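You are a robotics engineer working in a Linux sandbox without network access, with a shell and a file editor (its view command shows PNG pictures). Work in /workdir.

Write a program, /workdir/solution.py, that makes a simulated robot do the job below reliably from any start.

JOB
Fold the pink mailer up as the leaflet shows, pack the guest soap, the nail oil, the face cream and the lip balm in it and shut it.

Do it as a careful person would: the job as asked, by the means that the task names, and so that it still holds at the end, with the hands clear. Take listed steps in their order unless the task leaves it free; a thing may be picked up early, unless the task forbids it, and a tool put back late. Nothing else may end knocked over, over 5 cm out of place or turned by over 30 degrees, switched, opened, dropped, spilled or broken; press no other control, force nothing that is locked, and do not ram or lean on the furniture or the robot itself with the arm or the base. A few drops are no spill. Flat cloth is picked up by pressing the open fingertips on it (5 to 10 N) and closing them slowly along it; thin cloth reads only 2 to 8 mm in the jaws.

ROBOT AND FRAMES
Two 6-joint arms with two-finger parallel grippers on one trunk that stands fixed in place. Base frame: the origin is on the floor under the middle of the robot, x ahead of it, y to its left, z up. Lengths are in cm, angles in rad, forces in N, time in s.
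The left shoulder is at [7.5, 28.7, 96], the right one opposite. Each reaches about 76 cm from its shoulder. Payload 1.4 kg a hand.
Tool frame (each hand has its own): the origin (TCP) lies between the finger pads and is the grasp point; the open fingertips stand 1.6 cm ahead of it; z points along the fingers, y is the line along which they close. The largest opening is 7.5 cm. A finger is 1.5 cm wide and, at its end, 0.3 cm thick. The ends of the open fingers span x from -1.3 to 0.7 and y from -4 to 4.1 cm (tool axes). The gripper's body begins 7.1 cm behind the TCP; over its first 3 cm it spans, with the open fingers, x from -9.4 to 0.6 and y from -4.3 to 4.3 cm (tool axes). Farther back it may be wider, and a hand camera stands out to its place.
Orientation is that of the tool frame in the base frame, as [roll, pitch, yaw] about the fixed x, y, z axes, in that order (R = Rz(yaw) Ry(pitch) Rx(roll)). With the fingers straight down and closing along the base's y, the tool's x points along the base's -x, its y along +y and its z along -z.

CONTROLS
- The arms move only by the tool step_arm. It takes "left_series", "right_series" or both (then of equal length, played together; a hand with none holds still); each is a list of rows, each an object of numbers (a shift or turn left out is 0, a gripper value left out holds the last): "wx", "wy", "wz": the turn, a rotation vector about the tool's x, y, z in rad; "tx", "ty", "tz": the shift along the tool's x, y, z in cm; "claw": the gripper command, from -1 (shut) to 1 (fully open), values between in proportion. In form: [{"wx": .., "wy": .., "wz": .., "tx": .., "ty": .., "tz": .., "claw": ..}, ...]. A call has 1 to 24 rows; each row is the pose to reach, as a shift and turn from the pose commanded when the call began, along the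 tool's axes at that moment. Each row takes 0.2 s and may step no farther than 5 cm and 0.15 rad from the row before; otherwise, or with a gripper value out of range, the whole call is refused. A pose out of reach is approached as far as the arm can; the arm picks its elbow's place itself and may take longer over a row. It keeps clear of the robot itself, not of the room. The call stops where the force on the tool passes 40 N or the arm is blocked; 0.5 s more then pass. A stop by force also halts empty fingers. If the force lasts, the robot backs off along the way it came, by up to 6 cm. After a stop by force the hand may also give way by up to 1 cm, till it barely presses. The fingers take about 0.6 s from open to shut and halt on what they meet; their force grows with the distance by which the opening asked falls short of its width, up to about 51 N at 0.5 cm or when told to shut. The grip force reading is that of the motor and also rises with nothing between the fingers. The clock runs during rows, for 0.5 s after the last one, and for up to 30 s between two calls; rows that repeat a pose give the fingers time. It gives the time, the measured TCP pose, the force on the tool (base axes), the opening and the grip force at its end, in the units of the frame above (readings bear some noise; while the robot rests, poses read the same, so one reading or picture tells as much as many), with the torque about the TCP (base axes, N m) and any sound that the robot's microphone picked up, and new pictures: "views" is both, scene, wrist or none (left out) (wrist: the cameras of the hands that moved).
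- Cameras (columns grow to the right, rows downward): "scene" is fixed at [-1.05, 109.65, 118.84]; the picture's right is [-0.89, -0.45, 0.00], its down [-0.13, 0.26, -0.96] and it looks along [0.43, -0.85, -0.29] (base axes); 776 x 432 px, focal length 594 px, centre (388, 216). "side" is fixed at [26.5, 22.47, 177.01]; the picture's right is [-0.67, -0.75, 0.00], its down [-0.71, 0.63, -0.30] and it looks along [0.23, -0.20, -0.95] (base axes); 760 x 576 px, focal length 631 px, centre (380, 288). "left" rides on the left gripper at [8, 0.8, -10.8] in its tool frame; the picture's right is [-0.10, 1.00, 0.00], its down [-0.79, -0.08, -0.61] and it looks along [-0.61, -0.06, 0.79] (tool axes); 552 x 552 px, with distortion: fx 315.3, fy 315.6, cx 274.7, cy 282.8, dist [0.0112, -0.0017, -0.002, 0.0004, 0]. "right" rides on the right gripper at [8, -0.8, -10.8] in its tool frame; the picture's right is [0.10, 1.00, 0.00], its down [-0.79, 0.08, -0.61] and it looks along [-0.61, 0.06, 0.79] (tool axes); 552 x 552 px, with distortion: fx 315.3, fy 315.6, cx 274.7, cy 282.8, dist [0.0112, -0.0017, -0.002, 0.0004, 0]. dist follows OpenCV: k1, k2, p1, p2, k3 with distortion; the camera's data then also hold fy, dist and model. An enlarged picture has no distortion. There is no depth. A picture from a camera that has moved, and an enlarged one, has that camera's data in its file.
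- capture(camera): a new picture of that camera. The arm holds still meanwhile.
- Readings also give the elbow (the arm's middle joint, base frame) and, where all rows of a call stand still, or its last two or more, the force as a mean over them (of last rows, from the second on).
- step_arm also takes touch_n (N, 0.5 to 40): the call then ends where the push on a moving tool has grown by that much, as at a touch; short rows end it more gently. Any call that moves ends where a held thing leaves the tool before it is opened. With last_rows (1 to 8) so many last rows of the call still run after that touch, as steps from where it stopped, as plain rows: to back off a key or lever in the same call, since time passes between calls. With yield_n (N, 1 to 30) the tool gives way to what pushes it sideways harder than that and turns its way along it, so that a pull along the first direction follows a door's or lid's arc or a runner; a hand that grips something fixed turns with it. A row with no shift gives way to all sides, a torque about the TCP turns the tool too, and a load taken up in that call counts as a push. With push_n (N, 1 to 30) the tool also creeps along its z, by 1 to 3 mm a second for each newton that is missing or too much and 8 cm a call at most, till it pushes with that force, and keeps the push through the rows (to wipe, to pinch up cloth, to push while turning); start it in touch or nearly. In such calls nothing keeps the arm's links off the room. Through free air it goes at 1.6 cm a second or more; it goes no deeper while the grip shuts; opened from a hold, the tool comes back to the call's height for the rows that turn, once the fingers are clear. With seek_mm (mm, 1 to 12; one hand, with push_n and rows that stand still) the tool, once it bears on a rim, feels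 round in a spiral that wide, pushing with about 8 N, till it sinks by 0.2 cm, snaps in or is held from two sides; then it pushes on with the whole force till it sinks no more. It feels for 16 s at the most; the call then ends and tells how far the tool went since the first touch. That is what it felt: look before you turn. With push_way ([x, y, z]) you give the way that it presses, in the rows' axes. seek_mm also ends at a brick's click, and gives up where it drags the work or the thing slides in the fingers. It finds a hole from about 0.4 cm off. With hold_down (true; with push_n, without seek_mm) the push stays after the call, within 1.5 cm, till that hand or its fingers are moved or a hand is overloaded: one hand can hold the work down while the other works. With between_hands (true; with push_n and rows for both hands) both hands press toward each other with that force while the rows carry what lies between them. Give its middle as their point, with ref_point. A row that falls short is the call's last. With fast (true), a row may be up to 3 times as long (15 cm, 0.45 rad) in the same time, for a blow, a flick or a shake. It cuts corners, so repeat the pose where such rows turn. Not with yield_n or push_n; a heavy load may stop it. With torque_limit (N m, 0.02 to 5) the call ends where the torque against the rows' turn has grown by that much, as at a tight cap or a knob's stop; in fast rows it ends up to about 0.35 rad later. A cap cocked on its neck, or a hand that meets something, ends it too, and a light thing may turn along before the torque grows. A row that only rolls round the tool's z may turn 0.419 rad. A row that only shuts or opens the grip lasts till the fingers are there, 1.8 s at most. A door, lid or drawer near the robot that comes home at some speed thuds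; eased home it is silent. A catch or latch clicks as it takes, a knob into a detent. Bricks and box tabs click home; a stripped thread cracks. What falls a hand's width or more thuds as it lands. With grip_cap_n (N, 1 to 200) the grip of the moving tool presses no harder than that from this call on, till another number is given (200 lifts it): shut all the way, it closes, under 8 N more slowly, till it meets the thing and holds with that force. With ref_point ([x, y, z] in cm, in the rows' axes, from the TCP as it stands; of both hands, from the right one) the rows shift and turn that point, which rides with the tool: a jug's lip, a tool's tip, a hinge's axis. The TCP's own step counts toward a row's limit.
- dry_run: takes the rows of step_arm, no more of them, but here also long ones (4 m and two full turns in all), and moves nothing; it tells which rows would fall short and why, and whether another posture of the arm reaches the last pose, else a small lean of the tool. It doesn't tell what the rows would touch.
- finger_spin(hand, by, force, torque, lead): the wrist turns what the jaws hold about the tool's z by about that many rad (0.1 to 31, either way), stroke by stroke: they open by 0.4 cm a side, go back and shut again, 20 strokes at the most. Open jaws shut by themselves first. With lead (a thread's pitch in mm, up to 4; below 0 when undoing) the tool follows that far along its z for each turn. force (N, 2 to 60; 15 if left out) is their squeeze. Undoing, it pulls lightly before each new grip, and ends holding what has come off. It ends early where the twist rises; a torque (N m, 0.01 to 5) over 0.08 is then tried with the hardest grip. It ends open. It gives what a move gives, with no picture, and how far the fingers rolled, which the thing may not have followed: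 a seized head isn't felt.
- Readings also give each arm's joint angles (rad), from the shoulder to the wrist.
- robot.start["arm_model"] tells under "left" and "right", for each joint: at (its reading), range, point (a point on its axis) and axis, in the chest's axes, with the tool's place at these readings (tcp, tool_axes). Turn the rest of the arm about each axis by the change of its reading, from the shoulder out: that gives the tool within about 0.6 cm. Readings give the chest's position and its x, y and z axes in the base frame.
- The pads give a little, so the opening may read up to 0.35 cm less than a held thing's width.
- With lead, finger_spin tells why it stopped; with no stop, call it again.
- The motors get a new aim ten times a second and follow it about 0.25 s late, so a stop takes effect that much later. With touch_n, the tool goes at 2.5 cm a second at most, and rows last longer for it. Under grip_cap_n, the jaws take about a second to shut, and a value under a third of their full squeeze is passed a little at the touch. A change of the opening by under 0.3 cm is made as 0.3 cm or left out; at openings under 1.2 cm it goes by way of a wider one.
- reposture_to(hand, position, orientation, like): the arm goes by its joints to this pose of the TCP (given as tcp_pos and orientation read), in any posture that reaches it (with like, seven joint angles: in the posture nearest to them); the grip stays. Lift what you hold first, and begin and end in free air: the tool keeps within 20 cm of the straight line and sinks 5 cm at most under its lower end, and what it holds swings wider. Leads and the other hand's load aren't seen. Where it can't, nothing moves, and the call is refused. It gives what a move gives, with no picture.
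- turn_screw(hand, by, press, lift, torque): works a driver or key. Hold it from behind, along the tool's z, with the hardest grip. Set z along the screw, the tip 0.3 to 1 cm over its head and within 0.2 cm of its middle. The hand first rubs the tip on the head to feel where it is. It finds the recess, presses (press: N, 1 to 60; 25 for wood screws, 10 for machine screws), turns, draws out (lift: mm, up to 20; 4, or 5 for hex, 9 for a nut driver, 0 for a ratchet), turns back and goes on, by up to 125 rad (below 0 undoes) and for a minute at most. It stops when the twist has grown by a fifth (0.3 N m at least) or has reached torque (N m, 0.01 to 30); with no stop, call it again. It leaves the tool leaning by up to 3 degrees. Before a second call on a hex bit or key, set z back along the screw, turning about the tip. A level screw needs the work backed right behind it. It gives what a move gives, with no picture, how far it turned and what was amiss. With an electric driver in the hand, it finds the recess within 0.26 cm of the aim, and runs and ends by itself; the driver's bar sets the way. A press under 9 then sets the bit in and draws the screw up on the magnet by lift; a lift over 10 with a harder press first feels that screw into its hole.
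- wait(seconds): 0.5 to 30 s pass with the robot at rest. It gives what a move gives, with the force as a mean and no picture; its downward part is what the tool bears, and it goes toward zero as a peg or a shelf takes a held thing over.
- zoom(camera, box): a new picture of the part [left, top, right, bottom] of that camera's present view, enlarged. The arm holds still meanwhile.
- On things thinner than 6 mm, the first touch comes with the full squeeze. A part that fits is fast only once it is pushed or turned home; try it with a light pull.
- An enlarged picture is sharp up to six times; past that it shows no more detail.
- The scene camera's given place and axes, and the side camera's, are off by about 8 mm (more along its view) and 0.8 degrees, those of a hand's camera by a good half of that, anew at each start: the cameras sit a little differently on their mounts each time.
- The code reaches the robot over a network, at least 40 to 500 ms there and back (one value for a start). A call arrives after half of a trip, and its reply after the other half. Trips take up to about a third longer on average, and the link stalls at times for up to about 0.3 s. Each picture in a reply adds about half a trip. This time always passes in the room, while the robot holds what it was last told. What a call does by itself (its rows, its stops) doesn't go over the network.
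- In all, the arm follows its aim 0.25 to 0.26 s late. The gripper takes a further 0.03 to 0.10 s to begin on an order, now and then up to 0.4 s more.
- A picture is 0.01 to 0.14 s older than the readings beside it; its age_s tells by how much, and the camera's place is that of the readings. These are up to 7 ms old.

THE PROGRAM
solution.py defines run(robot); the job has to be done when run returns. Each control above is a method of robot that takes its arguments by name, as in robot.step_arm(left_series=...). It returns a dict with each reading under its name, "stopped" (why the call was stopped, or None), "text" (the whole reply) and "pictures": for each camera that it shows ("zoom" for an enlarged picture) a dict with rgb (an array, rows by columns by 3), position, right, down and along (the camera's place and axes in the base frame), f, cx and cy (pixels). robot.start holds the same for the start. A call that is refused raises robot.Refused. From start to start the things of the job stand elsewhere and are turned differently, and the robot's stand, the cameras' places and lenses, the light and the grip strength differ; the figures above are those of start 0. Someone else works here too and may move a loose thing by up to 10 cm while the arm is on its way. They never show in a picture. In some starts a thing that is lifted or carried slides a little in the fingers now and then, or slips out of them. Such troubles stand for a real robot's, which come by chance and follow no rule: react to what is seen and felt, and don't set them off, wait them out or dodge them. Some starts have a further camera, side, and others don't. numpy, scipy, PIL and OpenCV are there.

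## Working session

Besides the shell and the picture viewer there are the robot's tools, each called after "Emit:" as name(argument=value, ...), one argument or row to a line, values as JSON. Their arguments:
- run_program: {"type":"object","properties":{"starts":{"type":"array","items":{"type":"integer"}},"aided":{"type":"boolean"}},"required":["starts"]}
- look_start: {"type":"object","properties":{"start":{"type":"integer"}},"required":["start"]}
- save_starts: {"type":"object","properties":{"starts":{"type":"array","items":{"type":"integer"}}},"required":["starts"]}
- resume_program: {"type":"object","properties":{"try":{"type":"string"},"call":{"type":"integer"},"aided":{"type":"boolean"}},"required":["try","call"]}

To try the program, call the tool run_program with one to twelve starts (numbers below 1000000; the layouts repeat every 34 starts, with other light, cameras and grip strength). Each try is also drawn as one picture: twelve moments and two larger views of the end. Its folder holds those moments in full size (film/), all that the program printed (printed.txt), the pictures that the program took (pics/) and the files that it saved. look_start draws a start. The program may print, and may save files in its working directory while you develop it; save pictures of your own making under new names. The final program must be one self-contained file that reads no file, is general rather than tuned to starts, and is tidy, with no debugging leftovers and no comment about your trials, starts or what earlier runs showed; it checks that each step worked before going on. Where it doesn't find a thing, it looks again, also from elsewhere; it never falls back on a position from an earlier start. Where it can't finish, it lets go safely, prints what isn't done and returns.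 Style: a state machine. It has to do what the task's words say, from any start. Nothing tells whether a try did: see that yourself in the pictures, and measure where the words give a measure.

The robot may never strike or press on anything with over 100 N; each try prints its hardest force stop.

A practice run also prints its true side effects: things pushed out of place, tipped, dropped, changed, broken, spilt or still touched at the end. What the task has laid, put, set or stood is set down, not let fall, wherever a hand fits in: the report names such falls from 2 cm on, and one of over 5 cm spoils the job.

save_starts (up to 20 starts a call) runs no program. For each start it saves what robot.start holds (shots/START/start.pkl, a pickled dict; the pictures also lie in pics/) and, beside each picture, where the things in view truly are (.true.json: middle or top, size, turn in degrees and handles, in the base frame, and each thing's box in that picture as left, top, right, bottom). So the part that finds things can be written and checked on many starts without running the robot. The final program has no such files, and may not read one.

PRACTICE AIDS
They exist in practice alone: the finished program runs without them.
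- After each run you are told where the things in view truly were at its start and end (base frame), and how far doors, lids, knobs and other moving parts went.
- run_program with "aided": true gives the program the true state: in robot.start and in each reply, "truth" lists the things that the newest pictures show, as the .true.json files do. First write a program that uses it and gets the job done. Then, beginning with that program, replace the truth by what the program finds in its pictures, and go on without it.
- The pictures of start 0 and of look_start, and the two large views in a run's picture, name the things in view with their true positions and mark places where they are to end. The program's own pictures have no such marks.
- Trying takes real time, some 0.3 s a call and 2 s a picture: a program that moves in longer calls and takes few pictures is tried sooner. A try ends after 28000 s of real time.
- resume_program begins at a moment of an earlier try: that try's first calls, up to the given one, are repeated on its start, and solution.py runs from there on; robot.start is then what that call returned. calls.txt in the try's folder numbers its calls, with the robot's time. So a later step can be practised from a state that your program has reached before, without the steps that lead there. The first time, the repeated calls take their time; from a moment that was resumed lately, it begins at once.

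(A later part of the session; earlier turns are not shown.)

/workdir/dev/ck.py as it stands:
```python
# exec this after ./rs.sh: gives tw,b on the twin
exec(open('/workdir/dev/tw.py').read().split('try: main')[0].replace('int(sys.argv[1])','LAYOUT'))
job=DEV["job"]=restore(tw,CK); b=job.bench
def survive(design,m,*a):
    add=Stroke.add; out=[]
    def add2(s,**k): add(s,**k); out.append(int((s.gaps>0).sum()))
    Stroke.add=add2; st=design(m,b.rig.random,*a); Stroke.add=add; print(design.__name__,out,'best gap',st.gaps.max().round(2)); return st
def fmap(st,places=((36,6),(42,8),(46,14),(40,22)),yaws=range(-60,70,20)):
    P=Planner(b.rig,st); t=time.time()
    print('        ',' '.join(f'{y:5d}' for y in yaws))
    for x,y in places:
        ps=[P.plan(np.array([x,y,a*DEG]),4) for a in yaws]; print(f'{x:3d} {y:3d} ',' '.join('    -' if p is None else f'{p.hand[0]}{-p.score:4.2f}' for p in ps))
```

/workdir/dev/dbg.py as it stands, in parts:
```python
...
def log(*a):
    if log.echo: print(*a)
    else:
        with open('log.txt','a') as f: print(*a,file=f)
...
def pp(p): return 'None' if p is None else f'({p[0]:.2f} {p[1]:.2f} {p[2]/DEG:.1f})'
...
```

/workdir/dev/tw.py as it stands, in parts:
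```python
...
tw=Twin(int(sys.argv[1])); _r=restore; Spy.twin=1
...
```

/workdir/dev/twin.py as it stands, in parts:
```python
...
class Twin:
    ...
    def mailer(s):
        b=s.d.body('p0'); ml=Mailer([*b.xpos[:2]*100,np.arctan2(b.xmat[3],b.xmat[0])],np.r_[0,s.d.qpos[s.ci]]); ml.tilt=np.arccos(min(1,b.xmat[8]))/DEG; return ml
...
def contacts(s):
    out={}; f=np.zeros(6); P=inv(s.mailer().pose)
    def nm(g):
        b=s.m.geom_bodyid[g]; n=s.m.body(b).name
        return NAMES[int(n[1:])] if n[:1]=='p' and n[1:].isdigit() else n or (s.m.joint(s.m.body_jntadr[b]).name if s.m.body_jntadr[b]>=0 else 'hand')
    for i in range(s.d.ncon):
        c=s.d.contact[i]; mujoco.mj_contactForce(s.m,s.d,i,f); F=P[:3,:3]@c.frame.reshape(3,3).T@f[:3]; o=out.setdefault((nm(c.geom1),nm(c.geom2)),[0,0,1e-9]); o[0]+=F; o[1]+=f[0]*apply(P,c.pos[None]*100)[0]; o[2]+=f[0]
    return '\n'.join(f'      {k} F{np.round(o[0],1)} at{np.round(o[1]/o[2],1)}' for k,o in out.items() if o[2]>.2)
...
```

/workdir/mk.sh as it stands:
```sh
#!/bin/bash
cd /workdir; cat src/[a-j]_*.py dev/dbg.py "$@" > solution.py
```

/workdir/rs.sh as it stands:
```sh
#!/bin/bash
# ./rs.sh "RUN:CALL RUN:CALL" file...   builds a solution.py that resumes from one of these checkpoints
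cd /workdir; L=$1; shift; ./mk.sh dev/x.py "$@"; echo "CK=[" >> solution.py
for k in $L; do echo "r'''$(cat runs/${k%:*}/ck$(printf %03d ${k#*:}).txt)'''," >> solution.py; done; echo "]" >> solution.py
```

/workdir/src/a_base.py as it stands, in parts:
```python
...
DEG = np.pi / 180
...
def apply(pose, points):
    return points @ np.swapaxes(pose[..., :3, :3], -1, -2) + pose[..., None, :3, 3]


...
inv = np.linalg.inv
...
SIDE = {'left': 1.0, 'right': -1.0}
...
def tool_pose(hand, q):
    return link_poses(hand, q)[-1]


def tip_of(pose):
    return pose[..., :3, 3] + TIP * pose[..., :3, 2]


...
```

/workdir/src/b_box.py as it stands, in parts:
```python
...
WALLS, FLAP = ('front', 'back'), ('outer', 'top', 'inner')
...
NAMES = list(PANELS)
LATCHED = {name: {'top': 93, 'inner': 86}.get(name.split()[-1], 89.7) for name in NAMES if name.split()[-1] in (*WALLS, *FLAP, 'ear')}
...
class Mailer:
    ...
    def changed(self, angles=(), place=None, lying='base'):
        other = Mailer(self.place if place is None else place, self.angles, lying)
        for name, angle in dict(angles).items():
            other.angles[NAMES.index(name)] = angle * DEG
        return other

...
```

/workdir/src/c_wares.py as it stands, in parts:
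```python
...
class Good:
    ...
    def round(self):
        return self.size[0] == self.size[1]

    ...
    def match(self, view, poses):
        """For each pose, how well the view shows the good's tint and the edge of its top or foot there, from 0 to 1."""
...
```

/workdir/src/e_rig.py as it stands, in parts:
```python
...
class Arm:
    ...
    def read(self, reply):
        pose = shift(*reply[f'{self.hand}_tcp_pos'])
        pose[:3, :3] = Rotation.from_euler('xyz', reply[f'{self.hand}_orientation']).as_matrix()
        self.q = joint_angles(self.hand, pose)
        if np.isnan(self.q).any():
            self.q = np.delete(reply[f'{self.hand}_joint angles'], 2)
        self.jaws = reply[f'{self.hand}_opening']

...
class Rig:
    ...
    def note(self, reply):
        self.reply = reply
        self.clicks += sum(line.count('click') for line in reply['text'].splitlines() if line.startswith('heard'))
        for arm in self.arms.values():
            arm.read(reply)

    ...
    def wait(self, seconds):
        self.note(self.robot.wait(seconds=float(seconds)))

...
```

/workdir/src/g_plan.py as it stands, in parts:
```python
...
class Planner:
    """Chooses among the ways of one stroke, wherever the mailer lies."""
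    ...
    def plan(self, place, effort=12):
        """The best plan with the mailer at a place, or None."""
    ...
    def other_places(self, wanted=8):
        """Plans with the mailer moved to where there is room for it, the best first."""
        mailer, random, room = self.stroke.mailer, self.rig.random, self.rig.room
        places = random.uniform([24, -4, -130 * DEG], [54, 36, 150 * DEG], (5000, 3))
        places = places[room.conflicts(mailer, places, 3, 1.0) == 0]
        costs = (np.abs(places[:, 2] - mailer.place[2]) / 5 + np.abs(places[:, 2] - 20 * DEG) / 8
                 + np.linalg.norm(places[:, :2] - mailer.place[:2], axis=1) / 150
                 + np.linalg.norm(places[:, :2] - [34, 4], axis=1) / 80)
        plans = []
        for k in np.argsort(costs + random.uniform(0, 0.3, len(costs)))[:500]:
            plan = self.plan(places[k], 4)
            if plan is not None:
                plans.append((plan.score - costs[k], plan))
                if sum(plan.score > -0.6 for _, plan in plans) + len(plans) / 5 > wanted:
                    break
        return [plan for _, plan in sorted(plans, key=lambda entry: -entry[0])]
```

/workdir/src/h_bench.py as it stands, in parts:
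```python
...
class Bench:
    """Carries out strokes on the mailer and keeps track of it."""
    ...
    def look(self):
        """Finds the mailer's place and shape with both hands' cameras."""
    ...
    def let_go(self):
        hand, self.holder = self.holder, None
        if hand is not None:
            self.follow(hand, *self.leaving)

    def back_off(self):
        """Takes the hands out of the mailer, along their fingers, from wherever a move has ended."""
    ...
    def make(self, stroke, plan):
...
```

View /workdir/runs/054_start15/film.png

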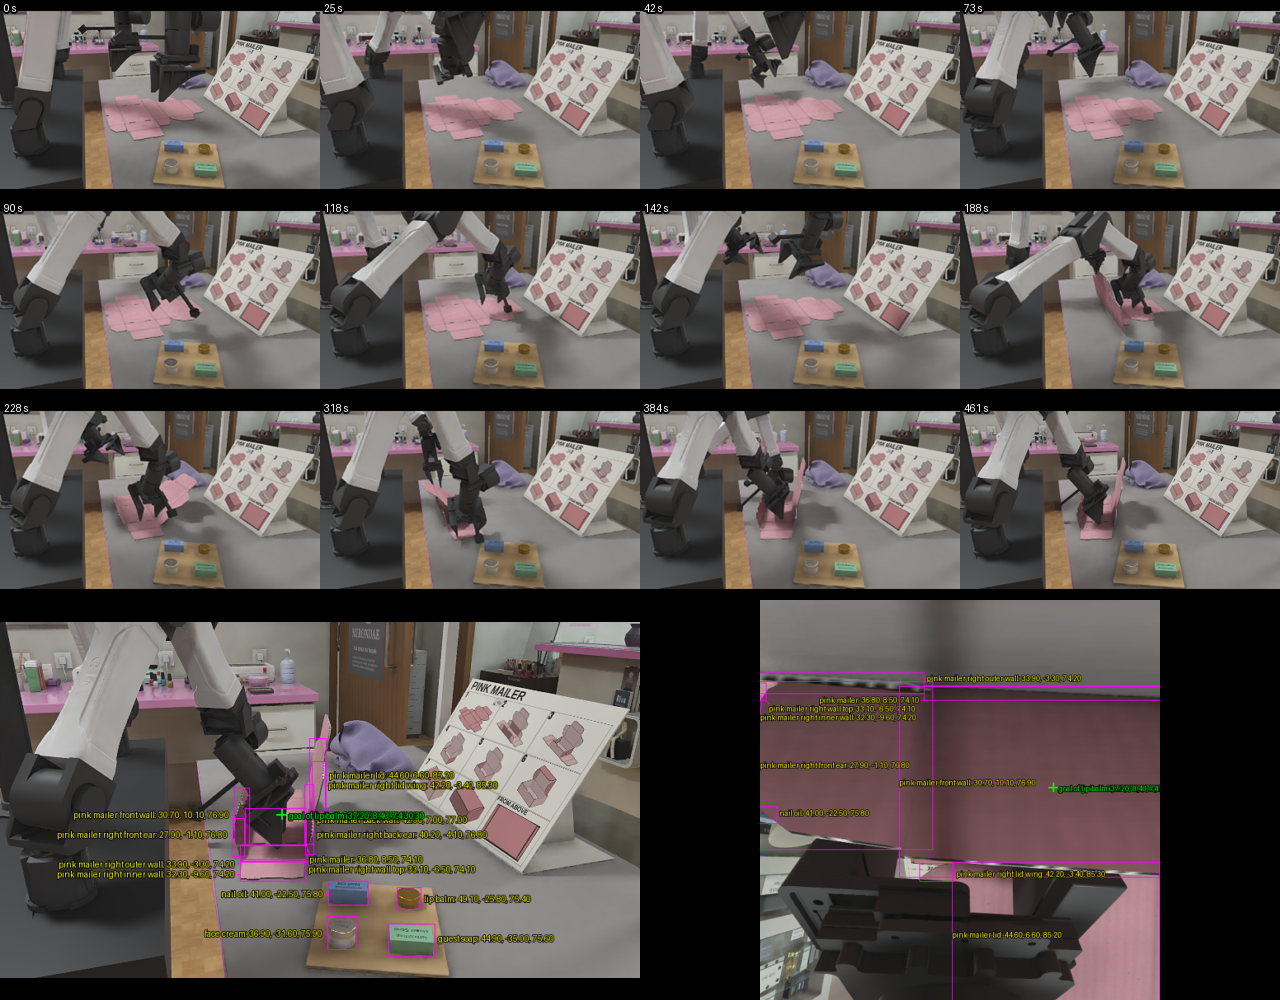

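```bash
cd /workdir && cat > dev/mv.py <<'E'
"""python dev/mv.py RUN START from to: per-move lines between two calls"""
import sys,re
run,start,lo,hi=sys.argv[1:5]; n=0
for l in open(f'/workdir/runs/{run}_start{start}/log.txt'):
    m=re.match(r'\s+(?:\.|LOOK|confirm|\[call) (\d+)|TROUBLE (\d+)|.* call (\d+)$',l)
    if m: n=int(next(g for g in m.groups() if g))
    if int(lo)<=n<=int(hi) and 'confirm' not in l: print(re.sub(r'\s+',' ',l.replace('[ ','[').replace(' ]',']').replace('err ','').replace('. ',' ')).strip()[:200])
E
python dev/mv.py 054 0 262 322; python dev/mv.py 054 1 300 369
```

```text
LOOK 262 744s n2 sh0.79 cpu4 (41.50 17.72 7.4) front=77 back=71 lfe=87 lbe=84 lo=29 rfe=85 rbe=84 ro=28
(-0.10 0.02 0.4)
-- rolling_sides left
plan left -1.35 [3.1,9.4,4.2] up[-4,1,9] cam[-9,1,-4] hold [-5.6,-5.2,3.4] up[0,-5,8] cam[0,-8,-5] call 262
266 r [0.1 0 -0.2] F [-0.3 -0.3 0.7] jaw 0.25
267 r [-0.2 -0.3 -0.7] F [-0.5 -0.4 -13.2] jaw 0.25
269 l [-0.2 0.1 -0.] F [-0.1 -0.1 -5.4] jaw 0.22
272 l [-0.2 -0.3 0.2] F [-0.1 -0.5 -0.8] jaw 7.06
273 l [-0.5 0.1 -0.6] F [-0.5 -0.4 1.7] jaw 7.06
274 l [-0.7 0.6 -0.7] F [-0.3 -0.5 0.8] jaw 7.06
275 l [-0.7 0.8 -0.7] F [-0.2 -0.3 0.7] jaw 7.06
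277 l [0 0.1 2.6] F [ 8.3 -1.7 -22.2] jaw 0.87
TROUBLE 277 the left hand has lost the card
279 r [-0.4 -0.3 -0.6] F [0 -0.1 0.8] jaw 3.53
LOOK 285 802s n2 sh0.93 cpu4 (42.96 13.88 12.5) front=82 back=78 lfe=87 lbe=83 lo=44 lt=11 li=4 rfe=85 rbe=84 ro=23
(0.06 0.08 0.5)
-- rolling_sides left
plan left -1.36 [2.6,9.5,3.9] up[-5,1,9] cam[-9,1,-5] hold [-5.6,-4.9,3.5] up[0,-6,8] cam[0,-8,-6] call 285
288 r [-0.2 -0.1 -0.3] F [-0.2 -0.2 0.4] jaw 0.25
289 r [-0.4 -0.3 -0.8] F [-0.5 -0.5 -13.2] jaw 0.25
291 l [-0.2 0 -0.3] F [-2.7 0.3 -2.8] jaw 0.22
294 l [-0.2 -0.3 -0.1] F [-0.5 0.2 1.1] jaw 6.94
295 l [-0.2 -0.2 -0.1] F [0.7 -0.4 -2.2] jaw 6.94
296 l [-0.3 -0.2 -0.1] F [0.4 0.6 -1.7] jaw 6.97
297 l [-0.3 -0.3 0.] F [1.1 1.2 -3.1] jaw 6.97
298 l [0.2 -0.1 1.4] F [2.9 -1.3 -9.6] jaw 0.9
300 l [-0.3 0.1 0.9] F [ 2.4 -0.8 -21.] jaw 0.87
301 r [-0.1 -0 -0.3] F [0 -0 -0.3] jaw 3.53
304 r [-0.6 0 -0.6] F [-3.3 -0.2 -7.6] jaw 0.22
306 r [-0.2 -0.2 -0.4] F [-1.5 -0.3 1.4] jaw 3.47
309 r [0 0.2 -0.] F [-0.7 0.4 -0.1] jaw 6.94
310 r [-0 0.3 -0.2] F [-0.3 0.1 -0.5] jaw 6.97
311 r [-0 0.3 -0.1] F [-0.6 -0.6 -1.] jaw 6.97
312 r [-0 -0 0.1] F [-0.3 -1 -1.6] jaw 6.97
313 r [0.1 0.4 1.6] F [2.7 0.8 -4.7] jaw 1.6
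315 r [-0.3 0.3 1.] F [ 2.5 0.6 -17.5] jaw 1.57
316 l [-0 0.1 0.1] F [0.2 -0.2 -0.5] jaw 6.97
318 r [-0.1 -0 -0.2] F [-0.7 -0.2 0.8] jaw 7.03
LOOK 322 905s n2 sh0.91 cpu5 (43.24 16.52 11.1) front=81 back=80 lfe=87 lbe=83 lo=50 lt=52 li=55 rfe=86 rbe=85 ro=52 rt=31 ri=69
(0.03 0.02 0.1) lt=14 li=-13 rt=-21 ri=24
-- pressing_ridge right
plan right -0.42 [-1.0,-10.8,5.6] up[-4,-8,4] cam[-9,4,-2] hold [-5.6,4.1,3.3] up[0,3,10] cam[0,10,-3] call 322
301 l [0.2 0.1 0.] F [-0.1 -0.1 -13.9] jaw 0.92
302 r [-0.2 -0.1 -0.4] F [-0.1 -0.4 0.3] jaw 3.54
305 r [-0.8 -0 -0.6] F [-3.3 -0.2 -8.5] jaw 0.22
307 r [-0.2 -0.1 -0.4] F [-0.7 -0.4 1.] jaw 3.51
310 r [-0.4 0.5 -0.3] F [-0.6 -1 1.1] jaw 6.97
311 r [-0.8 -0.1 -0.9] F [-0.3 -0.5 0.7] jaw 6.97
312 r [-0.9 -0.7 -1.4] F [-0.1 -0.4 0.6] jaw 6.97
313 r [-0.8 -1.3 -1.4] F [-0.6 -0.4 0.8] jaw 6.97
314 r [-0.3 -0.3 -0.5] F [-0.2 0.2 1.1] jaw 0.78
316 r [-1 -0.8 -2.] F [-0.6 -0.6 -9.9] jaw 0.84
318 l [-0.1 0.1 -0.1] F [-0 -0.3 0.3] jaw 6.99
321 r [-0.3 -0.3 -0.7] F [0.6 0.5 0.8] jaw 6.99
LOOK 326 1005s n2 sh0.88 cpu5 (41.95 17.98 3.0) front=84 back=81 lfe=81 lbe=79 lo=51 lt=34 li=59 rfe=81 rbe=83 ro=7
(-0.05 -0.02 0.3) lfe=-3 lt=11 li=-10
-- pressing_ridge left
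plan left -0.36 [-0.9,10.8,5.6] up[-3,8,4] cam[-10,-3,-1] hold [-5.6,-6.7,3.2] up[0,-2,10] cam[0,-10,-2] call 326
330 r [0 -0.1 -0.3] F [-0.1 -0.1 0.9] jaw 0.24
331 r [-0 -0.1 -0.6] F [-0.2 0.1 -13.8] jaw 0.24
333 l [0 0.1 -0.3] F [-0.3 -3.9 -11.] jaw 3.75
334 l [-0.1 -0.1 -0.] F [-0.5 -3.7 -21.8] jaw 5.24
336 l [0.1 -0.1 0.1] F [-0.5 0.1 0.2] jaw 7.51
337 r [-0.1 -0 -0.1] F [0.3 0.3 -0.3] jaw 3.54
LOOK 341 1056s n2 sh0.94 cpu5 (41.96 18.11 2.9) front=81 back=78 lfe=83 lbe=81 lo=52 lt=30 li=70 rfe=81 rbe=83 ro=9
(-0.07 0.09 -0.3)
-- rolling_sides right
plan right -3.30 [2.7,-9.5,3.9] up[-6,-1,8] cam[-8,-1,-6] hold [-5.6,1.4,3.5] up[0,7,7] cam[0,7,-7] call 341
346 l [-0 -0 -0.1] F [-0.3 0 -0.2] jaw 0.27
347 l [0 0.2 -0.2] F [-0.3 -0.2 -14.] jaw 0.24
349 r [-0.1 -0.1 0.] F [-2.1 -0.5 -2.6] jaw 0.22
353 r [0.1 0.2 0.1] F [-0.3 1 -0.5] jaw 6.97
354 r [0.2 0.2 0.1] F [-0.3 0.3 -1.1] jaw 6.97
355 r [0.3 0.3 0.1] F [-0.3 -0.3 -1.6] jaw 6.97
356 r [0.4 0.4 0.3] F [-0.5 -1.3 -1.7] jaw 6.97
357 r [0.3 0.1 1.8] F [2.1 2 -5.2] jaw 1.05
359 r [0.1 -0.2 0.6] F [ 0.6 0.9 -16.] jaw 0.95
360 l [0 -0 -0.] F [-0.2 -0.2 -0.8] jaw 3.46
[call 363] heard: click, click
363 l [2.5 -0.3 2.8] F [-2.2 -0.2 -15.5] jaw 0.0
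TROUBLE 363 the left hand has lost the card
365 r [-0.1 0 -0.3] F [-0.1 -0 0.6] jaw 6.99
LOOK 369 1170s n2 sh0.88 cpu4 (42.80 18.20 0.6) front=90 back=88 lfe=83 lbe=83 lo=51 lt=32 li=68 rfe=81 rbe=81 ro=91 rt=68 ri=108
(0.01 0.01 -0.1) rfe=-9 rbe=-8 rt=-11 ri=8
-- pressing_ridge right
plan right -0.06 [-1.0,-9.1,4.2] up[-4,-8,4] cam[-9,3,-2] hold [-5.6,5.6,3.1] up[0,0,10] cam[0,10,0] call 369
```

```bash
cd /workdir && cat dev/tw.py | cut -c1-330; wc dev/twin.py; grep -n "def \|^class " dev/twin.py | cut -c1-170; cat tw.sh; cat dev/ed.py
```

```text
# run the current solution.py (a resume program) on the twin: python dev/tw.py LAYOUT
exec(compile(open('/workdir/solution.py').read(),'/workdir/solution.py','exec')); import sys,os,glob; exec(open('/workdir/dev/twin.py').read()); log.echo=True; os.chdir('/tmp')
tw=Twin(int(sys.argv[1])); _r=restore; Spy.twin=1
def restore(robot,txt):
    job=_r(robot,txt); DEV['off']=np.eye(4); b=job.bench
    for k,(h,a) in enumerate(b.rig.arms.items()):
        q=joint_angles(h,a.model.tool(a.aim)) if b.holder!=h else PARKED[h]; a.model.errors[:]=0; tw.d.qpos[tw.qa[h]:][:6]=tw.d.ctrl[8*k:][:6]=a.q=a.aim=a.told=q; tw.cmd[h]=tool_pose(h,q)
    b.holder=None; tw.put(b.mailer); b.rig.note(tw.wait(.5)); return job
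try: main(tw)
finally: tw.film and tw.save(4,20)
  134   832 12391 dev/twin.py
4:def _v(a): return ' '.join(f'{x/100:.5f}' for x in np.ravel(a))
8:def twin_xml(T,edge):
24:    def panel(i):
47:class Twin:
50:    def __init__(s,n,edge=None):
58:    def put(s,ml):
64:    def mailer(s):
66:    def rep(s):
72:    def tick(s):
79:    def step_arm(s,**kw):
88:    def reposture_to(s,**k): return s.rep()
89:    def wait(s,seconds):
93:    def render(s,C,W,H,f,cx,cy):
97:    def roll(s,every,eye=(-40,25,25),at=(0,0,5),size=40):
99:    def snap(s):
103:    def save(s,cols=5,most=15):
107:    def capture(s,camera):
110:    def say(s,tag=''):
112:def twin_rig(n):
116:def _truth(s):
119:def _zoom(s,camera,box):
126:def contacts(s):
128:    def nm(g):
#!/bin/bash
cd /workdir; timeout 550 python dev/tw.py ${1:-18} 2>&1 | grep -v "  fit" | sed 's/[lr][fb]e=[0-9]* //g; s/[lr][oti]=[0-9]* //g; s/front=9[01] //; s/back=\(89\|90\) //' | cut -c1-200
def sub(f,a,b,n=1):
    import glob
    f=f if '/' in f else glob.glob(f'/workdir/src/{f}_*.py')[0]
    s=open(f).read(); assert a in s,(f,a); open(f,'w').write(s.replace(a,b) if n==0 else s.replace(a,b,n))
def block(f,head,new):
    """replace the def/class that starts with head"""
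    import glob,re
    f=f if '/' in f else glob.glob(f'/workdir/src/{f}_*.py')[0]
    L=open(f).read().split('\n'); i=[k for k,l in enumerate(L) if l.lstrip().startswith(head)]; assert len(i)==1,(f,head,i); i=i[0]
    ind=len(L[i])-len(L[i].lstrip()); j=i+1
    while j<len(L) and (not L[j].strip() or len(L[j])-len(L[j].lstrip())>ind): j+=1
    while not L[j-1].strip(): j-=1
    if not new:
        while j<len(L) and not L[j].strip(): j+=1
    open(f,'w').write('\n'.join(L[:i]+(new.strip('\n').split('\n') if new else [])+L[j:]))
```

```bash
cd /workdir && python dev/mv.py 054 4 265 300 | grep -v "jaw 6.9\|jaw 3.5"; python dev/mv.py 054 3 397 430 | grep -v "jaw 6.9\|jaw 3.5"; python dev/mv.py 054 0 363 377;python dev/mv.py 054 0 435 447; python dev/mv.py 054 3 699 711
```

```text
LOOK 265 739s n2 sh0.92 cpu4 (37.79 12.86 -4.8) front=73 back=72 lfe=88 lbe=82 lo=28 rfe=86 rbe=84 ro=28
(-0.00 0.04 0.1)
-- rolling_sides left
plan left -1.74 [3.0,9.5,4.2] up[-4,1,9] cam[-9,1,-4] hold [-5.6,-5.4,3.4] up[0,-6,8] cam[0,-8,-6] call 265
268 r [-0 -0.1 -0.1] F [-0.5 -0.7 1.1] jaw 0.24
269 r [-0.4 -0.4 -0.5] F [-0.5 -0.9 -13.] jaw 0.24
271 l [-0.3 0 -0.4] F [-3.7 0.3 0.1] jaw 0.2
278 l [0.4 0 1.] F [5.1 -0.6 -9.6] jaw 0.96
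280 l [-0.2 0 0.4] F [ 3.3 -0.2 -19.5] jaw 0.83
284 r [-0.8 0 -0.7] F [-3.5 -0.7 -7.1] jaw 0.21
289 r [-0 0.1 0.] F [-0.3 0.7 -0.4] jaw 7.02
290 r [0 0.2 -0.1] F [-0.5 0.3 -1.] jaw 7.02
291 r [0.1 0.3 -0.2] F [-0.6 -0.7 -1.1] jaw 7.03
292 r [0.1 0.1 0.1] F [-0.1 -1.1 -1.7] jaw 7.03
293 r [0.2 0.5 1.6] F [2.2 1.6 -5.1] jaw 1.63
295 r [-0.2 0.3 1.1] F [ 2.2 1.1 -17.9] jaw 1.61
298 r [0.1 -0.1 -0.2] F [-0.6 0 0.5] jaw 7.03
400 r [-0 -0 -0.] F [-0.2 -0.1 0.2] jaw 0.25
401 r [-0.3 -0.3 -0.5] F [-0.4 -0.4 -13.5] jaw 0.25
403 l [-0.1 0 -0.1] F [-1.8 0.1 -3.2] jaw 0.2
410 l [0.2 -0 1.4] F [ 3.8 -0.9 -10.4] jaw 0.88
412 l [-0.3 0.1 0.8] F [ 2.9 -0.6 -21.5] jaw 0.85
413 r [-0.3 -0.1 -0.5] F [-0 -0.6 0.8] jaw 3.44
416 r [-0.5 0.2 -0.4] F [-3.4 -0.5 -6.5] jaw 0.21
425 r [0.2 0.4 1.8] F [2.7 1.7 -5.4] jaw 1.62
427 r [-0.2 0.3 1.2] F [ 2.1 0.9 -17.5] jaw 1.6
366 l [-0.1 0.1 -0.3] F [-0.4 0.8 1.] jaw 0.25
367 l [-0.2 0.4 -0.6] F [-0.7 1 -12.7] jaw 0.25
370 r [-0.1 0.1 1.7] F [2.9 0.8 -6.5] jaw 1.18
372 r [-0.3 -0 1.3] F [ 2.5 0.6 -19.4] jaw 0.9
373 l [-0.2 0.1 -0.2] F [0.1 -0 -0.2] jaw 3.5
[call 376] heard: click, click
376 l [1.4 -2.6 2.6] F [-1.9 0.8 -14.8] jaw 0.0
TROUBLE 376 the left hand has lost the card
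437 r [-0.2 -0.1 -0.2] F [-0.1 -0.7 1.8] jaw 0.25
438 r [-0.4 -0.6 -0.6] F [-0.3 -0.8 -12.6] jaw 0.25
441 l [0.2 -0.2 0.5] F [1.9 -0.5 -5.2] jaw 0.9
443 l [-0.1 -0.1 0.3] F [ 1.3 -0.1 -17.1] jaw 0.9
[call 444] heard: click, click
444 r [-0.2 -0.2 0.1] F [0.3 0.8 -1.5] jaw 3.53
446 l [0.1 0 -0.] F [0 0 0.1] jaw 7.0
701 r [-0.1 0 -0.2] F [0.1 -0.5 0.5] jaw 0.25
702 r [-0.4 -0.2 -0.7] F [-0.5 -0.7 -12.9] jaw 0.25
705 l [0.1 -0 0.5] F [1.4 -0.8 -3.8] jaw 0.9
707 l [-0.1 0 0.3] F [ 1.2 -0.3 -16.5] jaw 0.9
708 r [-0.2 -0.1 -0.4] F [-0.3 -0.5 0.3] jaw 3.56
710 l [-0.1 -0 -0.3] F [-0.5 0.1 1.4] jaw 6.99
```

```bash
cd /workdir && sed -n '8,23p;58,78p;93,106p;110,111p;126,134p' dev/twin.py | cut -c1-420
```

```text
def twin_xml(T,edge):
    prof=[(0,-.6,.3),(2,-2.1,.7),(4,-3.7,1.5),(5,-4.8,2.),(6,-6.5,2.5),(7,-9.4,2.8)]; asset=''
    for sg in (1,-1):
        for k,(a,b) in enumerate(((0,1),(1,3),(3,5))):
            asset+=f'<mesh name="f{sg}{k}" vertex="{_v([(x,sg*y,TIP-d) for d,x0,t in (prof[a],prof[b]) for x in (x0,.6) for y in (0,t)])}"/>'
    arms='';act='';eq=''
    for h,s in SIDE.items():
        J=lambda j,ax,ref=0: f'<joint name="{h}{j}" axis="{ax}" ref="{ref}" damping="{KD[j]}" armature=".02" frictionloss="{DB[j]*KP[j]}" solimpfriction=".999 .999 .001" solreffriction=".004 1"/>'
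        G=lambda a,m=.3,c='.25 .25 .25': f'<geom {a} mass="{m}" rgba="{c} 1" contype="{2 if s>0 else 4}" conaffinity="{5 if s>0 else 3}" friction="{PAR["mu_f"]} .005 .0001" priority="2"/>'
        fing=''.join(f'<body gravcomp="1"><joint name="{h}f{sg}" type="slide" axis="0 {sg} 0" damping="150" armature=".5"/>'+''.join(G(f'type="mesh" mesh="f{sg}{k}"',.02) for k in range(3))+'</body>' for sg in (1,-1))
        arms+=f'''<body pos="{_v([6,30*s,96])}" gravcomp="1">{J(0,f"0 0 {-s}")}{G('size=".04"')}<body pos=".02 0 0" gravcomp="1">{J(1,"0 1 0")}{G('type="capsule" size=".03" fromto="0 0 0 0 0 .264"',1.2,'.9 .9 .9')}
<body pos="0 0 .264" gravcomp="1">{J(2,"0 1 0",np.pi/2)}{G('type="capsule" size=".028" fromto=".03 0 .06 .245 0 .06"',.85,'.9 .9 .9')}<body pos=".245 0 .06" gravcomp="1">{J(3,"0 1 0",np.pi/2)}{G('type="capsule" size=".033" fromto="0 0 0 0 0 -.074"',.45)}
<body pos="0 0 -.074" gravcomp="1">{J(4,f"{s} 0 0",np.pi/2)}{J(5,f"0 0 {s}")}{G('type="capsule" size=".03" fromto="0 0 0 0 0 -.05"',.5)}<body name="{h}" pos="-.044 0 -.1663" quat="0 0 1 0" gravcomp="1">
{G('type="box" pos="-.044 0 -.078" size=".05 .043 .022"',.3)}{G('type="capsule" size=".006" fromto="0 0 -.12 .085 0 -.125"',.01)}{G(f'type="box" pos=".09 {.008*s} -.122" size=".008 .008 .008"',.01)}{fing}</body></body></body></body></body></body>'''
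        act+=''.join(f'<position joint="{h}{j}" kp="{KP[j]}"/>' for j in range(6))+''.join(f'<position joint="{h}f{sg}" kp="20000" forcerange="-50 50"/>' for sg in (1,-1))
        eq+=f'<joint joint1="{h}f1" joint2="{h}f-1" solref=".003 1" solimp=".99 .999 .001"/>'
    def put(s,ml):
        if all(ml.rolled(x) for x in SIDE):
            for i,n in enumerate(NAMES[1:]):
                if n not in ('lid','tuck') and 'wing' not in n: s.m.jnt_range[s.cj[i]]=(ml[n]+np.array([-.3,.3]))*DEG
        a=s.m.joint('box').qposadr[0]; p=ml.place; s.d.qpos[a:a+7]=[p[0]/100,p[1]/100,.7415,np.cos(p[2]/2),0,0,np.sin(p[2]/2)]
        s.d.qpos[s.ci]=ml.angles[1:]; s.m.qpos_spring[s.ci]=.9*ml.angles[1:]; s.mx=1.7*ml.angles[1:]; s.m.qpos_spring[s.ci[1]]=80*DEG if ml["back"]>60 else .9*ml.angles[2]; mujoco.mj_forward(s.m,s.d)
    def mailer(s):
        b=s.d.body('p0'); ml=Mailer([*b.xpos[:2]*100,np.arctan2(b.xmat[3],b.xmat[0])],np.r_[0,s.d.qpos[s.ci]]); ml.tilt=np.arccos(min(1,b.xmat[8]))/DEG; return ml
    def rep(s):
        r=dict(stopped=None,text='',time_s=s.d.time); s.t=s.d.time
        for h in SIDE:
            q=s.d.qpos[s.qa[h]:][:8]; T=tool_pose(h,q[:6])
            r.update({h+'_tcp_pos':T[:3,3],h+'_orientation':Rotation.from_matrix(T[:3,:3]).as_euler('xyz'),h+'_opening':max(0,q[6:].sum()*100),h+'_wrist_force':np.zeros(3),h+'_finger_force':0,h+'_joint angles':np.insert(q[:6],2,0)})
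        return r
    def tick(s):
        for k,h in enumerate(SIDE):
            c=s.d.ctrl[8*k+6:][:2]; c+=np.clip(((s.claw[h]+1)*.01875 if s.claw[h]>-1 else -.002)-c,-.00125,.00125)
        mujoco.mj_step(s.m,s.d,10); th=s.d.qpos[s.ci]; p=s.m.qpos_spring[s.ci]; y=12*DEG
        s.mx=np.maximum(s.mx,th); sb=np.maximum(14*DEG,PAR['sb']*s.mx*np.minimum(s.mx/(80*DEG),1)); p=np.clip(p,th-sb,th+sb); p=p+np.maximum(th-.8*sb-p,0)*.02/7
        s.m.qpos_spring[s.ci]=p; s.m.jnt_stiffness[s.cj]=s.k0/sb
        if s.every and s.d.time>=s.next: s.next=s.d.time+s.every; s.snap()
    def render(s,C,W,H,f,cx,cy):
        X=np.stack(np.meshgrid(np.arange(W)+.5-cx,np.arange(H)+.5-cy,[f]),-1).reshape(-1,3); r=unit(X)@C[:3,:3].T; g=np.zeros(len(r),np.int32); t=np.zeros(len(r)); N=np.zeros(3*len(r))
        mujoco.mj_multiRay(s.m,s.d,C[:3,3]/100,r.ravel(),None,1,-1,g,t,N,len(r),5.); N=N.reshape(-1,3)
        return np.clip(s.m.geom_rgba[g,:3]*(.76+.26*N@unit(np.array([-.5,.3,.8])))[:,None]*255*(g>=0)[:,None],0,255).astype(np.uint8).reshape(H,W,3)
    def roll(s,every,eye=(-40,25,25),at=(0,0,5),size=40):
        s.every=every; s.next=s.d.time; B=s.mailer().pose; e,a=apply(B,np.array([np.add(at,eye),at],float)); z=unit(a-e); x=unit(np.cross(z,EZ)); s.C=shift(*e); s.C[:3,:3]=np.c_[x,np.cross(z,x),z]; s.f=280*np.linalg.norm(a-e)/size
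    def snap(s):
        im=s.render(s.C,280,210,s.f,140,105); ml=s.mailer(); w=brief({n:ml[n] for n in NAMES[1:] if abs(ml[n])>3}).split()
        for k,l in enumerate([f'{s.d.time:.1f} tilt {ml.tilt:.0f}']+[' '.join(w[i:i+5]) for i in range(0,len(w),5)]): cv2.putText(im,l,(2,10+10*k),0,.33,(255,255,0),1,cv2.LINE_AA)
        s.film.append(im)
    def save(s,cols=5,most=15):
        if not s.film: return
        ims=[s.film[i] for i in np.unique(np.linspace(0,len(s.film)-1,most).round().astype(int))]; ims+=[0*ims[0]]*(-len(ims)%cols)
        cv2.imwrite('/workdir/pics/sheet.png',np.vstack([np.hstack(ims[i:i+cols]) for i in range(0,len(ims),cols)])[...,::-1])
    def say(s,tag=''):
        ml=s.mailer(); print(f'{s.d.time:6.1f} {tag} {pp(ml.place)} tilt {ml.tilt:.0f}',brief({n:ml[n] for n in NAMES[1:]}))
def contacts(s):
    out={}; f=np.zeros(6); P=inv(s.mailer().pose)
    def nm(g):
        b=s.m.geom_bodyid[g]; n=s.m.body(b).name
        return NAMES[int(n[1:])] if n[:1]=='p' and n[1:].isdigit() else n or (s.m.joint(s.m.body_jntadr[b]).name if s.m.body_jntadr[b]>=0 else 'hand')
    for i in range(s.d.ncon):
        c=s.d.contact[i]; mujoco.mj_contactForce(s.m,s.d,i,f); F=P[:3,:3]@c.frame.reshape(3,3).T@f[:3]; o=out.setdefault((nm(c.geom1),nm(c.geom2)),[0,0,1e-9]); o[0]+=F; o[1]+=f[0]*apply(P,c.pos[None]*100)[0]; o[2]+=f[0]
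    return '\n'.join(f'      {k} F{np.round(o[0],1)} at{np.round(o[1]/o[2],1)}' for k,o in out.items() if o[2]>.2)
Twin.contacts=contacts
```

```bash
cd /workdir && ./rs.sh 054_start4:265 && cat > dev/r2.py <<'E'
# roll bench on the twin; exec after ./rs.sh 054_start4:265
LAYOUT=4; exec(open('/workdir/dev/ck.py').read()); log=lambda *a:0
Bench.confirm=lambda *a:0
def _look(b): b.let_go(); b.mailer=b.seen=tw.mailer().changed()
Bench.look=_look
M0=b.mailer; R0=tw.m.jnt_range.copy(); Q0=tw.d.qpos.copy(); C0=tw.d.ctrl.copy(); CMD0=dict(tw.cmd)
def reset(angles={},lock=(),place=None):
    tw.m.jnt_range[:]=R0; tw.d.qpos[:]=Q0; tw.d.qvel[:]=0; tw.d.ctrl[:]=C0; tw.cmd.update(CMD0); m=M0.changed(angles,place); tw.put(m)
    for n in lock: tw.m.jnt_range[tw.cj[NAMES.index(n)-1]]=(m[n]+np.array([-.3,.3]))*DEG
    b.holder=None; b.rig.note(tw.wait(1))
    for k,(h,a) in enumerate(b.rig.arms.items()): a.aim=a.told=C0[8*k:][:6].copy()
    b.look()
def trace(side,every=.4,cont=False,when=lambda m:True):
    tick=Twin.tick; nxt=[0]
    def t(s):
        tick(s)
        if s.d.time>=nxt[0]:
            nxt[0]=s.d.time+every; m=s.mailer()
            if not when(m): return
            q=s.d.qpos[s.qa[side]:][:8]; tip=apply(inv(m.pose),tip_of(tool_pose(side,q[:6]))[None])[0]*[1,SIDE[side],1]; j=q[6:].sum()*100
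            print(f'{s.d.time:.1f}',*(f'{m[n]:.0f}' for n in ['front','back']+[f'{side} {p}' for p in FLAP]),'tip',np.round(tip-[0,j/2,0],1),f'jaw {j:.1f}',*([re.sub(r"[ ']+",' ',l).replace(side,'') for l in s.contacts().split('\n') if side in l and 'world' not in l] if cont else []))
    Twin.tick=t; return lambda: setattr(Twin,'tick',tick)
def do(design,*a,**k):
    st=design(b.mailer,b.rig.random,*a,**k); P=Planner(b.rig,st); p=P.plan(b.mailer.place)
    if p is None:
        p=P.other_places(2)[0]; a_=tw.m.joint('box').qposadr[0]; pl=p.place; tw.d.qpos[a_:a_+7]=[pl[0]/100,pl[1]/100,.7415,np.cos(pl[2]/2),0,0,np.sin(pl[2]/2)]; b.look(); print('   moved to',pp(pl))
    try: b.make(st,p)
    except Trouble as t: print('   T',t); b.back_off()
    b.let_go(); b.rig.wait(1); b.look(); tw.say(f'{design.__name__} {a} {p.hand[0]}{p.score:.2f}')
E
cat > /tmp/a.py <<'E'
exec(open('/workdir/dev/r2.py').read())
A={n:v for n,v in LATCHED.items() if 'right' not in n}
reset(A,list(A),[38,8,.1]); trace('right',.4,True,lambda m:m['right top']>60); do(rolling_side,'right')
E
timeout 300 python /tmp/a.py | cut -c1-210 | head -34
```

```text
23.8 90 89 89 67 15 tip [-0.5  4.1  6.9] jaw 7.0  ( f1 ,  inner ) F[-1.3 -0.5 -1.7] at[-1.1 -4.1 7.2]
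24.2 90 89 86 73 15 tip [-0.5  4.3  6.5] jaw 7.0  ( f1 ,  inner ) F[-1.3 -0.3 -1.5] at[-1.2 -4.3 6.8]
24.6 90 89 84 86 15 tip [-0.6  4.5  5.7] jaw 7.0  ( f1 ,  inner ) F[-1.4 -0.5 -1.5] at[-1.2 -4.5 5.9]
25.0 90 89 82 91 23 tip [-0.6  4.8  4.8] jaw 7.0  ( f1 ,  inner ) F[-1.2 -0.5 -2.4] at[-1.2 -4.8 4.8]  (  outer ,  front ear ) F[-0. 0.2 0.1] at[-0.9 -9.2 0.5]  (  front ear ,  inner ) F[2. 0.5 2.8] at[-5.3 -8.
25.5 90 89 82 89 26 tip [-0.6  4.9  4.8] jaw 6.4  ( f1 ,  inner ) F[-1.1 0.4 -2.4] at[-1.2 -4.9 4.8]  (  front ear ,  inner ) F[ 1.1 -0.1 2. ] at[-5.3 -8.9 5.7]  (  back ear ,  inner ) F[-0.1 -0.5 2.2] at[ 5.3 
25.9 90 89 85 88 30 tip [-0.7  4.9  4.5] jaw 5.3  ( f1 ,  inner ) F[-0.8 0.3 -1.4] at[-1.3 -4.9 4.4]  (  outer ,  front ear ) F[-0. 0.2 0.2] at[-0.9 -9.2 0.5]  (  outer ,  back ear ) F[ 0. 0.2 -0.1] at[ 0.9 -9.
26.3 90 89 90 92 30 tip [-0.7  5.2  4.2] jaw 4.3  ( f1 ,  inner ) F[-0.3 -1.8 -0.5] at[-1.3 -5.2 4. ]  (  outer , f-1 ) F[-0.2 -3.3 2. ] at[-0.1 -9.5 4.4]  (  outer ,  back ear ) F[ 0.1 0.2 -0.1] at[ 0.5 -9.2 4
26.7 90 89 90 96 31 tip [-0.6  5.7  4.1] jaw 3.7  ( f1 ,  inner ) F[ 0.3 -0.8 -1.7] at[-1.2 -5.8 3.9]  (  outer , f-1 ) F[-0.6 -5.3 5.4] at[ 0.3 -9.4 6. ]  (  outer ,  front ear ) F[ 1.4 2.4 -0. ] at[-5.7 -9.1 
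27.1 90 89 90 105 33 tip [-0.6  6.6  3.9] jaw 2.9  ( f1 ,  inner ) F[-0.2 -1.2 -1.7] at[-1.2 -6.6 3.7]  (  outer , f-1 ) F[-2.2 -6.6 5.5] at[ 0.4 -9.4 6. ]  (  outer ,  front ear ) F[-1.7 2.9 -0. ] at[-5.7 -9.1
27.6 90 89 90 105 49 tip [-0.6  7.4  3.9] jaw 2.0  ( f1 ,  inner ) F[-0.5 -3. -1.4] at[-1.1 -7.5 3.7]  (  outer , f-1 ) F[-3.1 -9.1 5.6] at[ 0.2 -9.4 5.1]  (  outer ,  front ear ) F[ 1.7 2.8 -0. ] at[-5.7 -9.1 
28.0 90 89 90 104 54 tip [-0.6  7.7  3.9] jaw 1.8  ( f1 ,  inner ) F[ 3.1 -35.7 -8.5] at[-1.1 -7.7 3.7]  (  outer , f-1 ) F[ -0.1 -41.1 0.7] at[-0. -9.4 4.2]  ( base ,  inner ) F[-0. 7.2 18.3] at[-0. -6.6 0.3] 
28.4 90 89 90 105 54 tip [-0.6  7.7  3.9] jaw 1.7  ( f1 ,  inner ) F[ 2. -48.2 -17.2] at[-1.1 -7.7 3.7]  (  outer , f-1 ) F[ -2.5 -51.6 -4.5] at[-0.5 -9.5 3.9]  ( base ,  inner ) F[-0. 11.8 22.9] at[-0. -6.7 0.
28.8 90 89 90 104 55 tip [-0.5  7.8  3.9] jaw 1.7  ( f1 ,  inner ) F[ 1.9 -49.3 -17.5] at[-1.1 -7.7 3.7]  (  outer , f-1 ) F[ -2.2 -51.8 -4.6] at[-0.6 -9.5 4. ]  ( base ,  inner ) F[-0. 11.6 24.7] at[-0. -6.7 0
29.2 90 89 89 104 56 tip [-0.5  7.8  3.9] jaw 1.7  ( f1 ,  inner ) F[ 1.7 -48.4 -16.8] at[-1.1 -7.8 3.7]  (  outer , f-1 ) F[ -2.5 -51.1 -4. ] at[-0.6 -9.5 4.2]  ( base ,  inner ) F[-0. 10.7 26. ] at[-0. -6.8 0
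29.7 90 89 89 103 57 tip [-0.5  7.8  3.9] jaw 1.7  ( f1 ,  inner ) F[ 1.9 -48.7 -17.5] at[-1.1 -7.8 3.7]  (  outer , f-1 ) F[ -2.4 -52.3 -4.3] at[-0.6 -9.5 4.3]  ( base ,  inner ) F[ 0. 10.6 27.5] at[ 0. -6.8 0
30.1 90 89 89 102 58 tip [-0.5  7.8  4. ] jaw 1.7  ( f1 ,  inner ) F[ 1.8 -48.1 -16.6] at[-1.1 -7.8 3.7]  (  outer , f-1 ) F[ -2.6 -51.5 -3.4] at[-0.6 -9.5 4.4]  ( base ,  inner ) F[-0. 10.4 27.2] at[-0. -6.9 0
30.5 90 89 89 102 59 tip [-0.5  7.9  4. ] jaw 1.7  ( f1 ,  inner ) F[ 1.7 -48. -18.2] at[-1.1 -7.8 3.7]  (  outer , f-1 ) F[ -2.7 -51.7 0.9] at[-0.6 -9.5 4.3]  ( base ,  inner ) F[-0. 10.5 27.8] at[-0. -6.9 0.3
30.9 90 89 89 101 61 tip [-0.5  7.9  4. ] jaw 1.6  ( f1 ,  inner ) F[ 1.3 -47.7 -21.3] at[-1.1 -7.9 3.7]  (  outer , f-1 ) F[ -2.3 -51.4 2.5] at[-0.6 -9.5 4.3]  ( base ,  inner ) F[-0. 10.5 30. ] at[-0. -6.9 0.
31.3 90 89 89 100 62 tip [-0.5  7.9  3.9] jaw 1.6  ( f1 ,  inner ) F[ 1.3 -48.1 -22.9] at[-1.1 -7.9 3.7]  (  outer , f-1 ) F[ -1.9 -51.4 2.8] at[-0.6 -9.5 4.3]  ( base ,  inner ) F[-0. 11.1 30.1] at[-0. -7. 0.3
31.8 90 89 89 99 63 tip [-0.5  7.9  3.9] jaw 1.6  ( f1 ,  inner ) F[ -0.1 -48.2 -21.1] at[-1.1 -7.9 3.7]  (  outer , f-1 ) F[ -3.3 -51.4 4.3] at[-0.7 -9.5 4.4]  ( base ,  inner ) F[ 0. 11. 30.8] at[ 0. -7. 0.3]
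32.2 90 89 89 98 64 tip [-0.5  7.9  3.9] jaw 1.6  ( f1 ,  inner ) F[ 1.6 -48.2 -21.1] at[-1.1 -7.9 3.7]  (  outer , f-1 ) F[ -1.1 -51.4 3.9] at[-0.6 -9.6 4.4]  ( base ,  inner ) F[ 0. 11.4 30.2] at[ 0. -7.1 0.3
32.6 90 89 89 97 66 tip [-0.5  7.9  3.9] jaw 1.6  ( f1 ,  inner ) F[ 0.4 -48.4 -20.8] at[-1.1 -7.9 3.7]  (  outer , f-1 ) F[ -2.5 -51.3 4.5] at[-0.6 -9.6 4.3]  ( base ,  inner ) F[ 0. 12.1 29.3] at[ 0. -7.1 0.3
33.0 90 89 89 96 67 tip [-0.5  7.9  3.9] jaw 1.6  ( f1 ,  inner ) F[ 1. -48.3 -20.3] at[-1.1 -7.9 3.7]  (  outer , f-1 ) F[ -1.7 -51.3 4. ] at[-0.5 -9.6 4.3]  ( base ,  inner ) F[-0. 12.6 28.3] at[-0. -7.1 0.3]
33.4 90 89 89 95 69 tip [-0.5  7.9  3.9] jaw 1.6  ( f1 ,  inner ) F[ 0.2 -48.7 -19.8] at[-1.1 -7.9 3.7]  (  outer , f-1 ) F[ -2.6 -51.1 4.3] at[-0.7 -9.5 4.3]  ( base ,  inner ) F[-0. 13.2 27.7] at[-0. -7.2 0.3
33.8 90 89 89 93 71 tip [-0.5  7.9  3.9] jaw 1.6  ( f1 ,  inner ) F[ 0.7 -48.4 -18.8] at[-1. -7.9 3.7]  (  outer , f-1 ) F[ -1.6 -51.2 4.8] at[-0.6 -9.5 4.1]  ( base ,  inner ) F[-0. 14. 25.4] at[-0. -7.2 0.3] 
34.2 90 89 89 92 73 tip [-0.5  8.   3.9] jaw 1.6  ( f1 ,  inner ) F[ 0.7 -48.5 -18.5] at[-1. -7.9 3.7]  (  outer , f-1 ) F[ -1.5 -51.2 4.9] at[-0.6 -9.5 4.1]  ( base ,  inner ) F[-0. 14.6 24.4] at[-0. -7.3 0.3]
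34.6 90 89 89 90 76 tip [-0.5  8.   3.9] jaw 1.5  ( f1 ,  inner ) F[ 0.3 -48.3 -19.9] at[-1. -8. 3.7]  (  outer , f-1 ) F[ -2.1 -51.1 3.8] at[-0.6 -9.5 4. ]  ( base ,  inner ) F[-0. 15.1 25.1] at[-0. -7.4 0.3]
35.0 90 89 89 86 82 tip [-0.5  8.1  3.9] jaw 1.4  ( f1 ,  inner ) F[ 1.4 -47.9 -22.6] at[-1. -8. 3.6]  (  outer , f-1 ) F[ -1.5 -51.2 2.2] at[-0.5 -9.5 3.9]  ( base ,  inner ) F[-0. 16. 26.6] at[-0. -7.6 0.3]  
35.4 90 89 90 76 100 tip [-0.5  8.3  3.9] jaw 1.1  ( f1 ,  inner ) F[ 0.5 -31.4 -15.3] at[-1. -8.3 3.6]  (  outer , f-1 ) F[ -2.5 -34.1 9.2] at[-0.5 -9.5 3.9]  ( base ,  inner ) F[-0. 12. 20.] at[-0. -8.4 0.3] 
35.8 90 89 90 77 102 tip [-0.5  8.5  3.8] jaw 1.0  ( f1 ,  inner ) F[ 1. -19.6 -10.1] at[-1.3 -8.5 4.1]  (  outer , f-1 ) F[ -1.1 -21.1 12. ] at[ 0. -9.5 4.2]  ( base ,  inner ) F[-0. 5.5 11.5] at[-0. -8.4 0.3]
36.2 90 89 89 84 97 tip [-0.5  8.5  3.7] jaw 1.0  ( f1 ,  inner ) F[ 1.4 -19.3 -2.7] at[-1.5 -8.6 5.8]  (  outer , f-1 ) F[ -1.5 -20.1 19.7] at[ 0.2 -9.5 6. ]
36.6 90 89 89 89 91 tip [-0.5  8.5  3.6] jaw 1.0  ( f1 ,  inner ) F[ 1.2 -19.2 -2.2] at[-1.5 -8.5 5.8]  (  outer , f-1 ) F[ -1.4 -20.1 19. ] at[ 0.3 -9.5 6. ]
37.0 90 89 89 93 87 tip [-0.5  8.5  3.6] jaw 1.0  ( f1 ,  inner ) F[ 1.2 -19. -1.9] at[-1.5 -8.5 5.7]  (  outer , f-1 ) F[ -1.4 -19.8 18.9] at[ 0.3 -9.5 6. ]
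37.4 90 89 89 98 82 tip [-0.5  8.5  3.5] jaw 1.0  ( f1 ,  inner ) F[ 1. -17.5 -5.8] at[-1.3 -8.6 5.9]  (  outer , f-1 ) F[ -1.7 -18.4 16.1] at[ 0.4 -9.5 6. ]  (  outer ,  back ear ) F[ 0. 0.2 -0.1] at[ 0.6 -9.2
```

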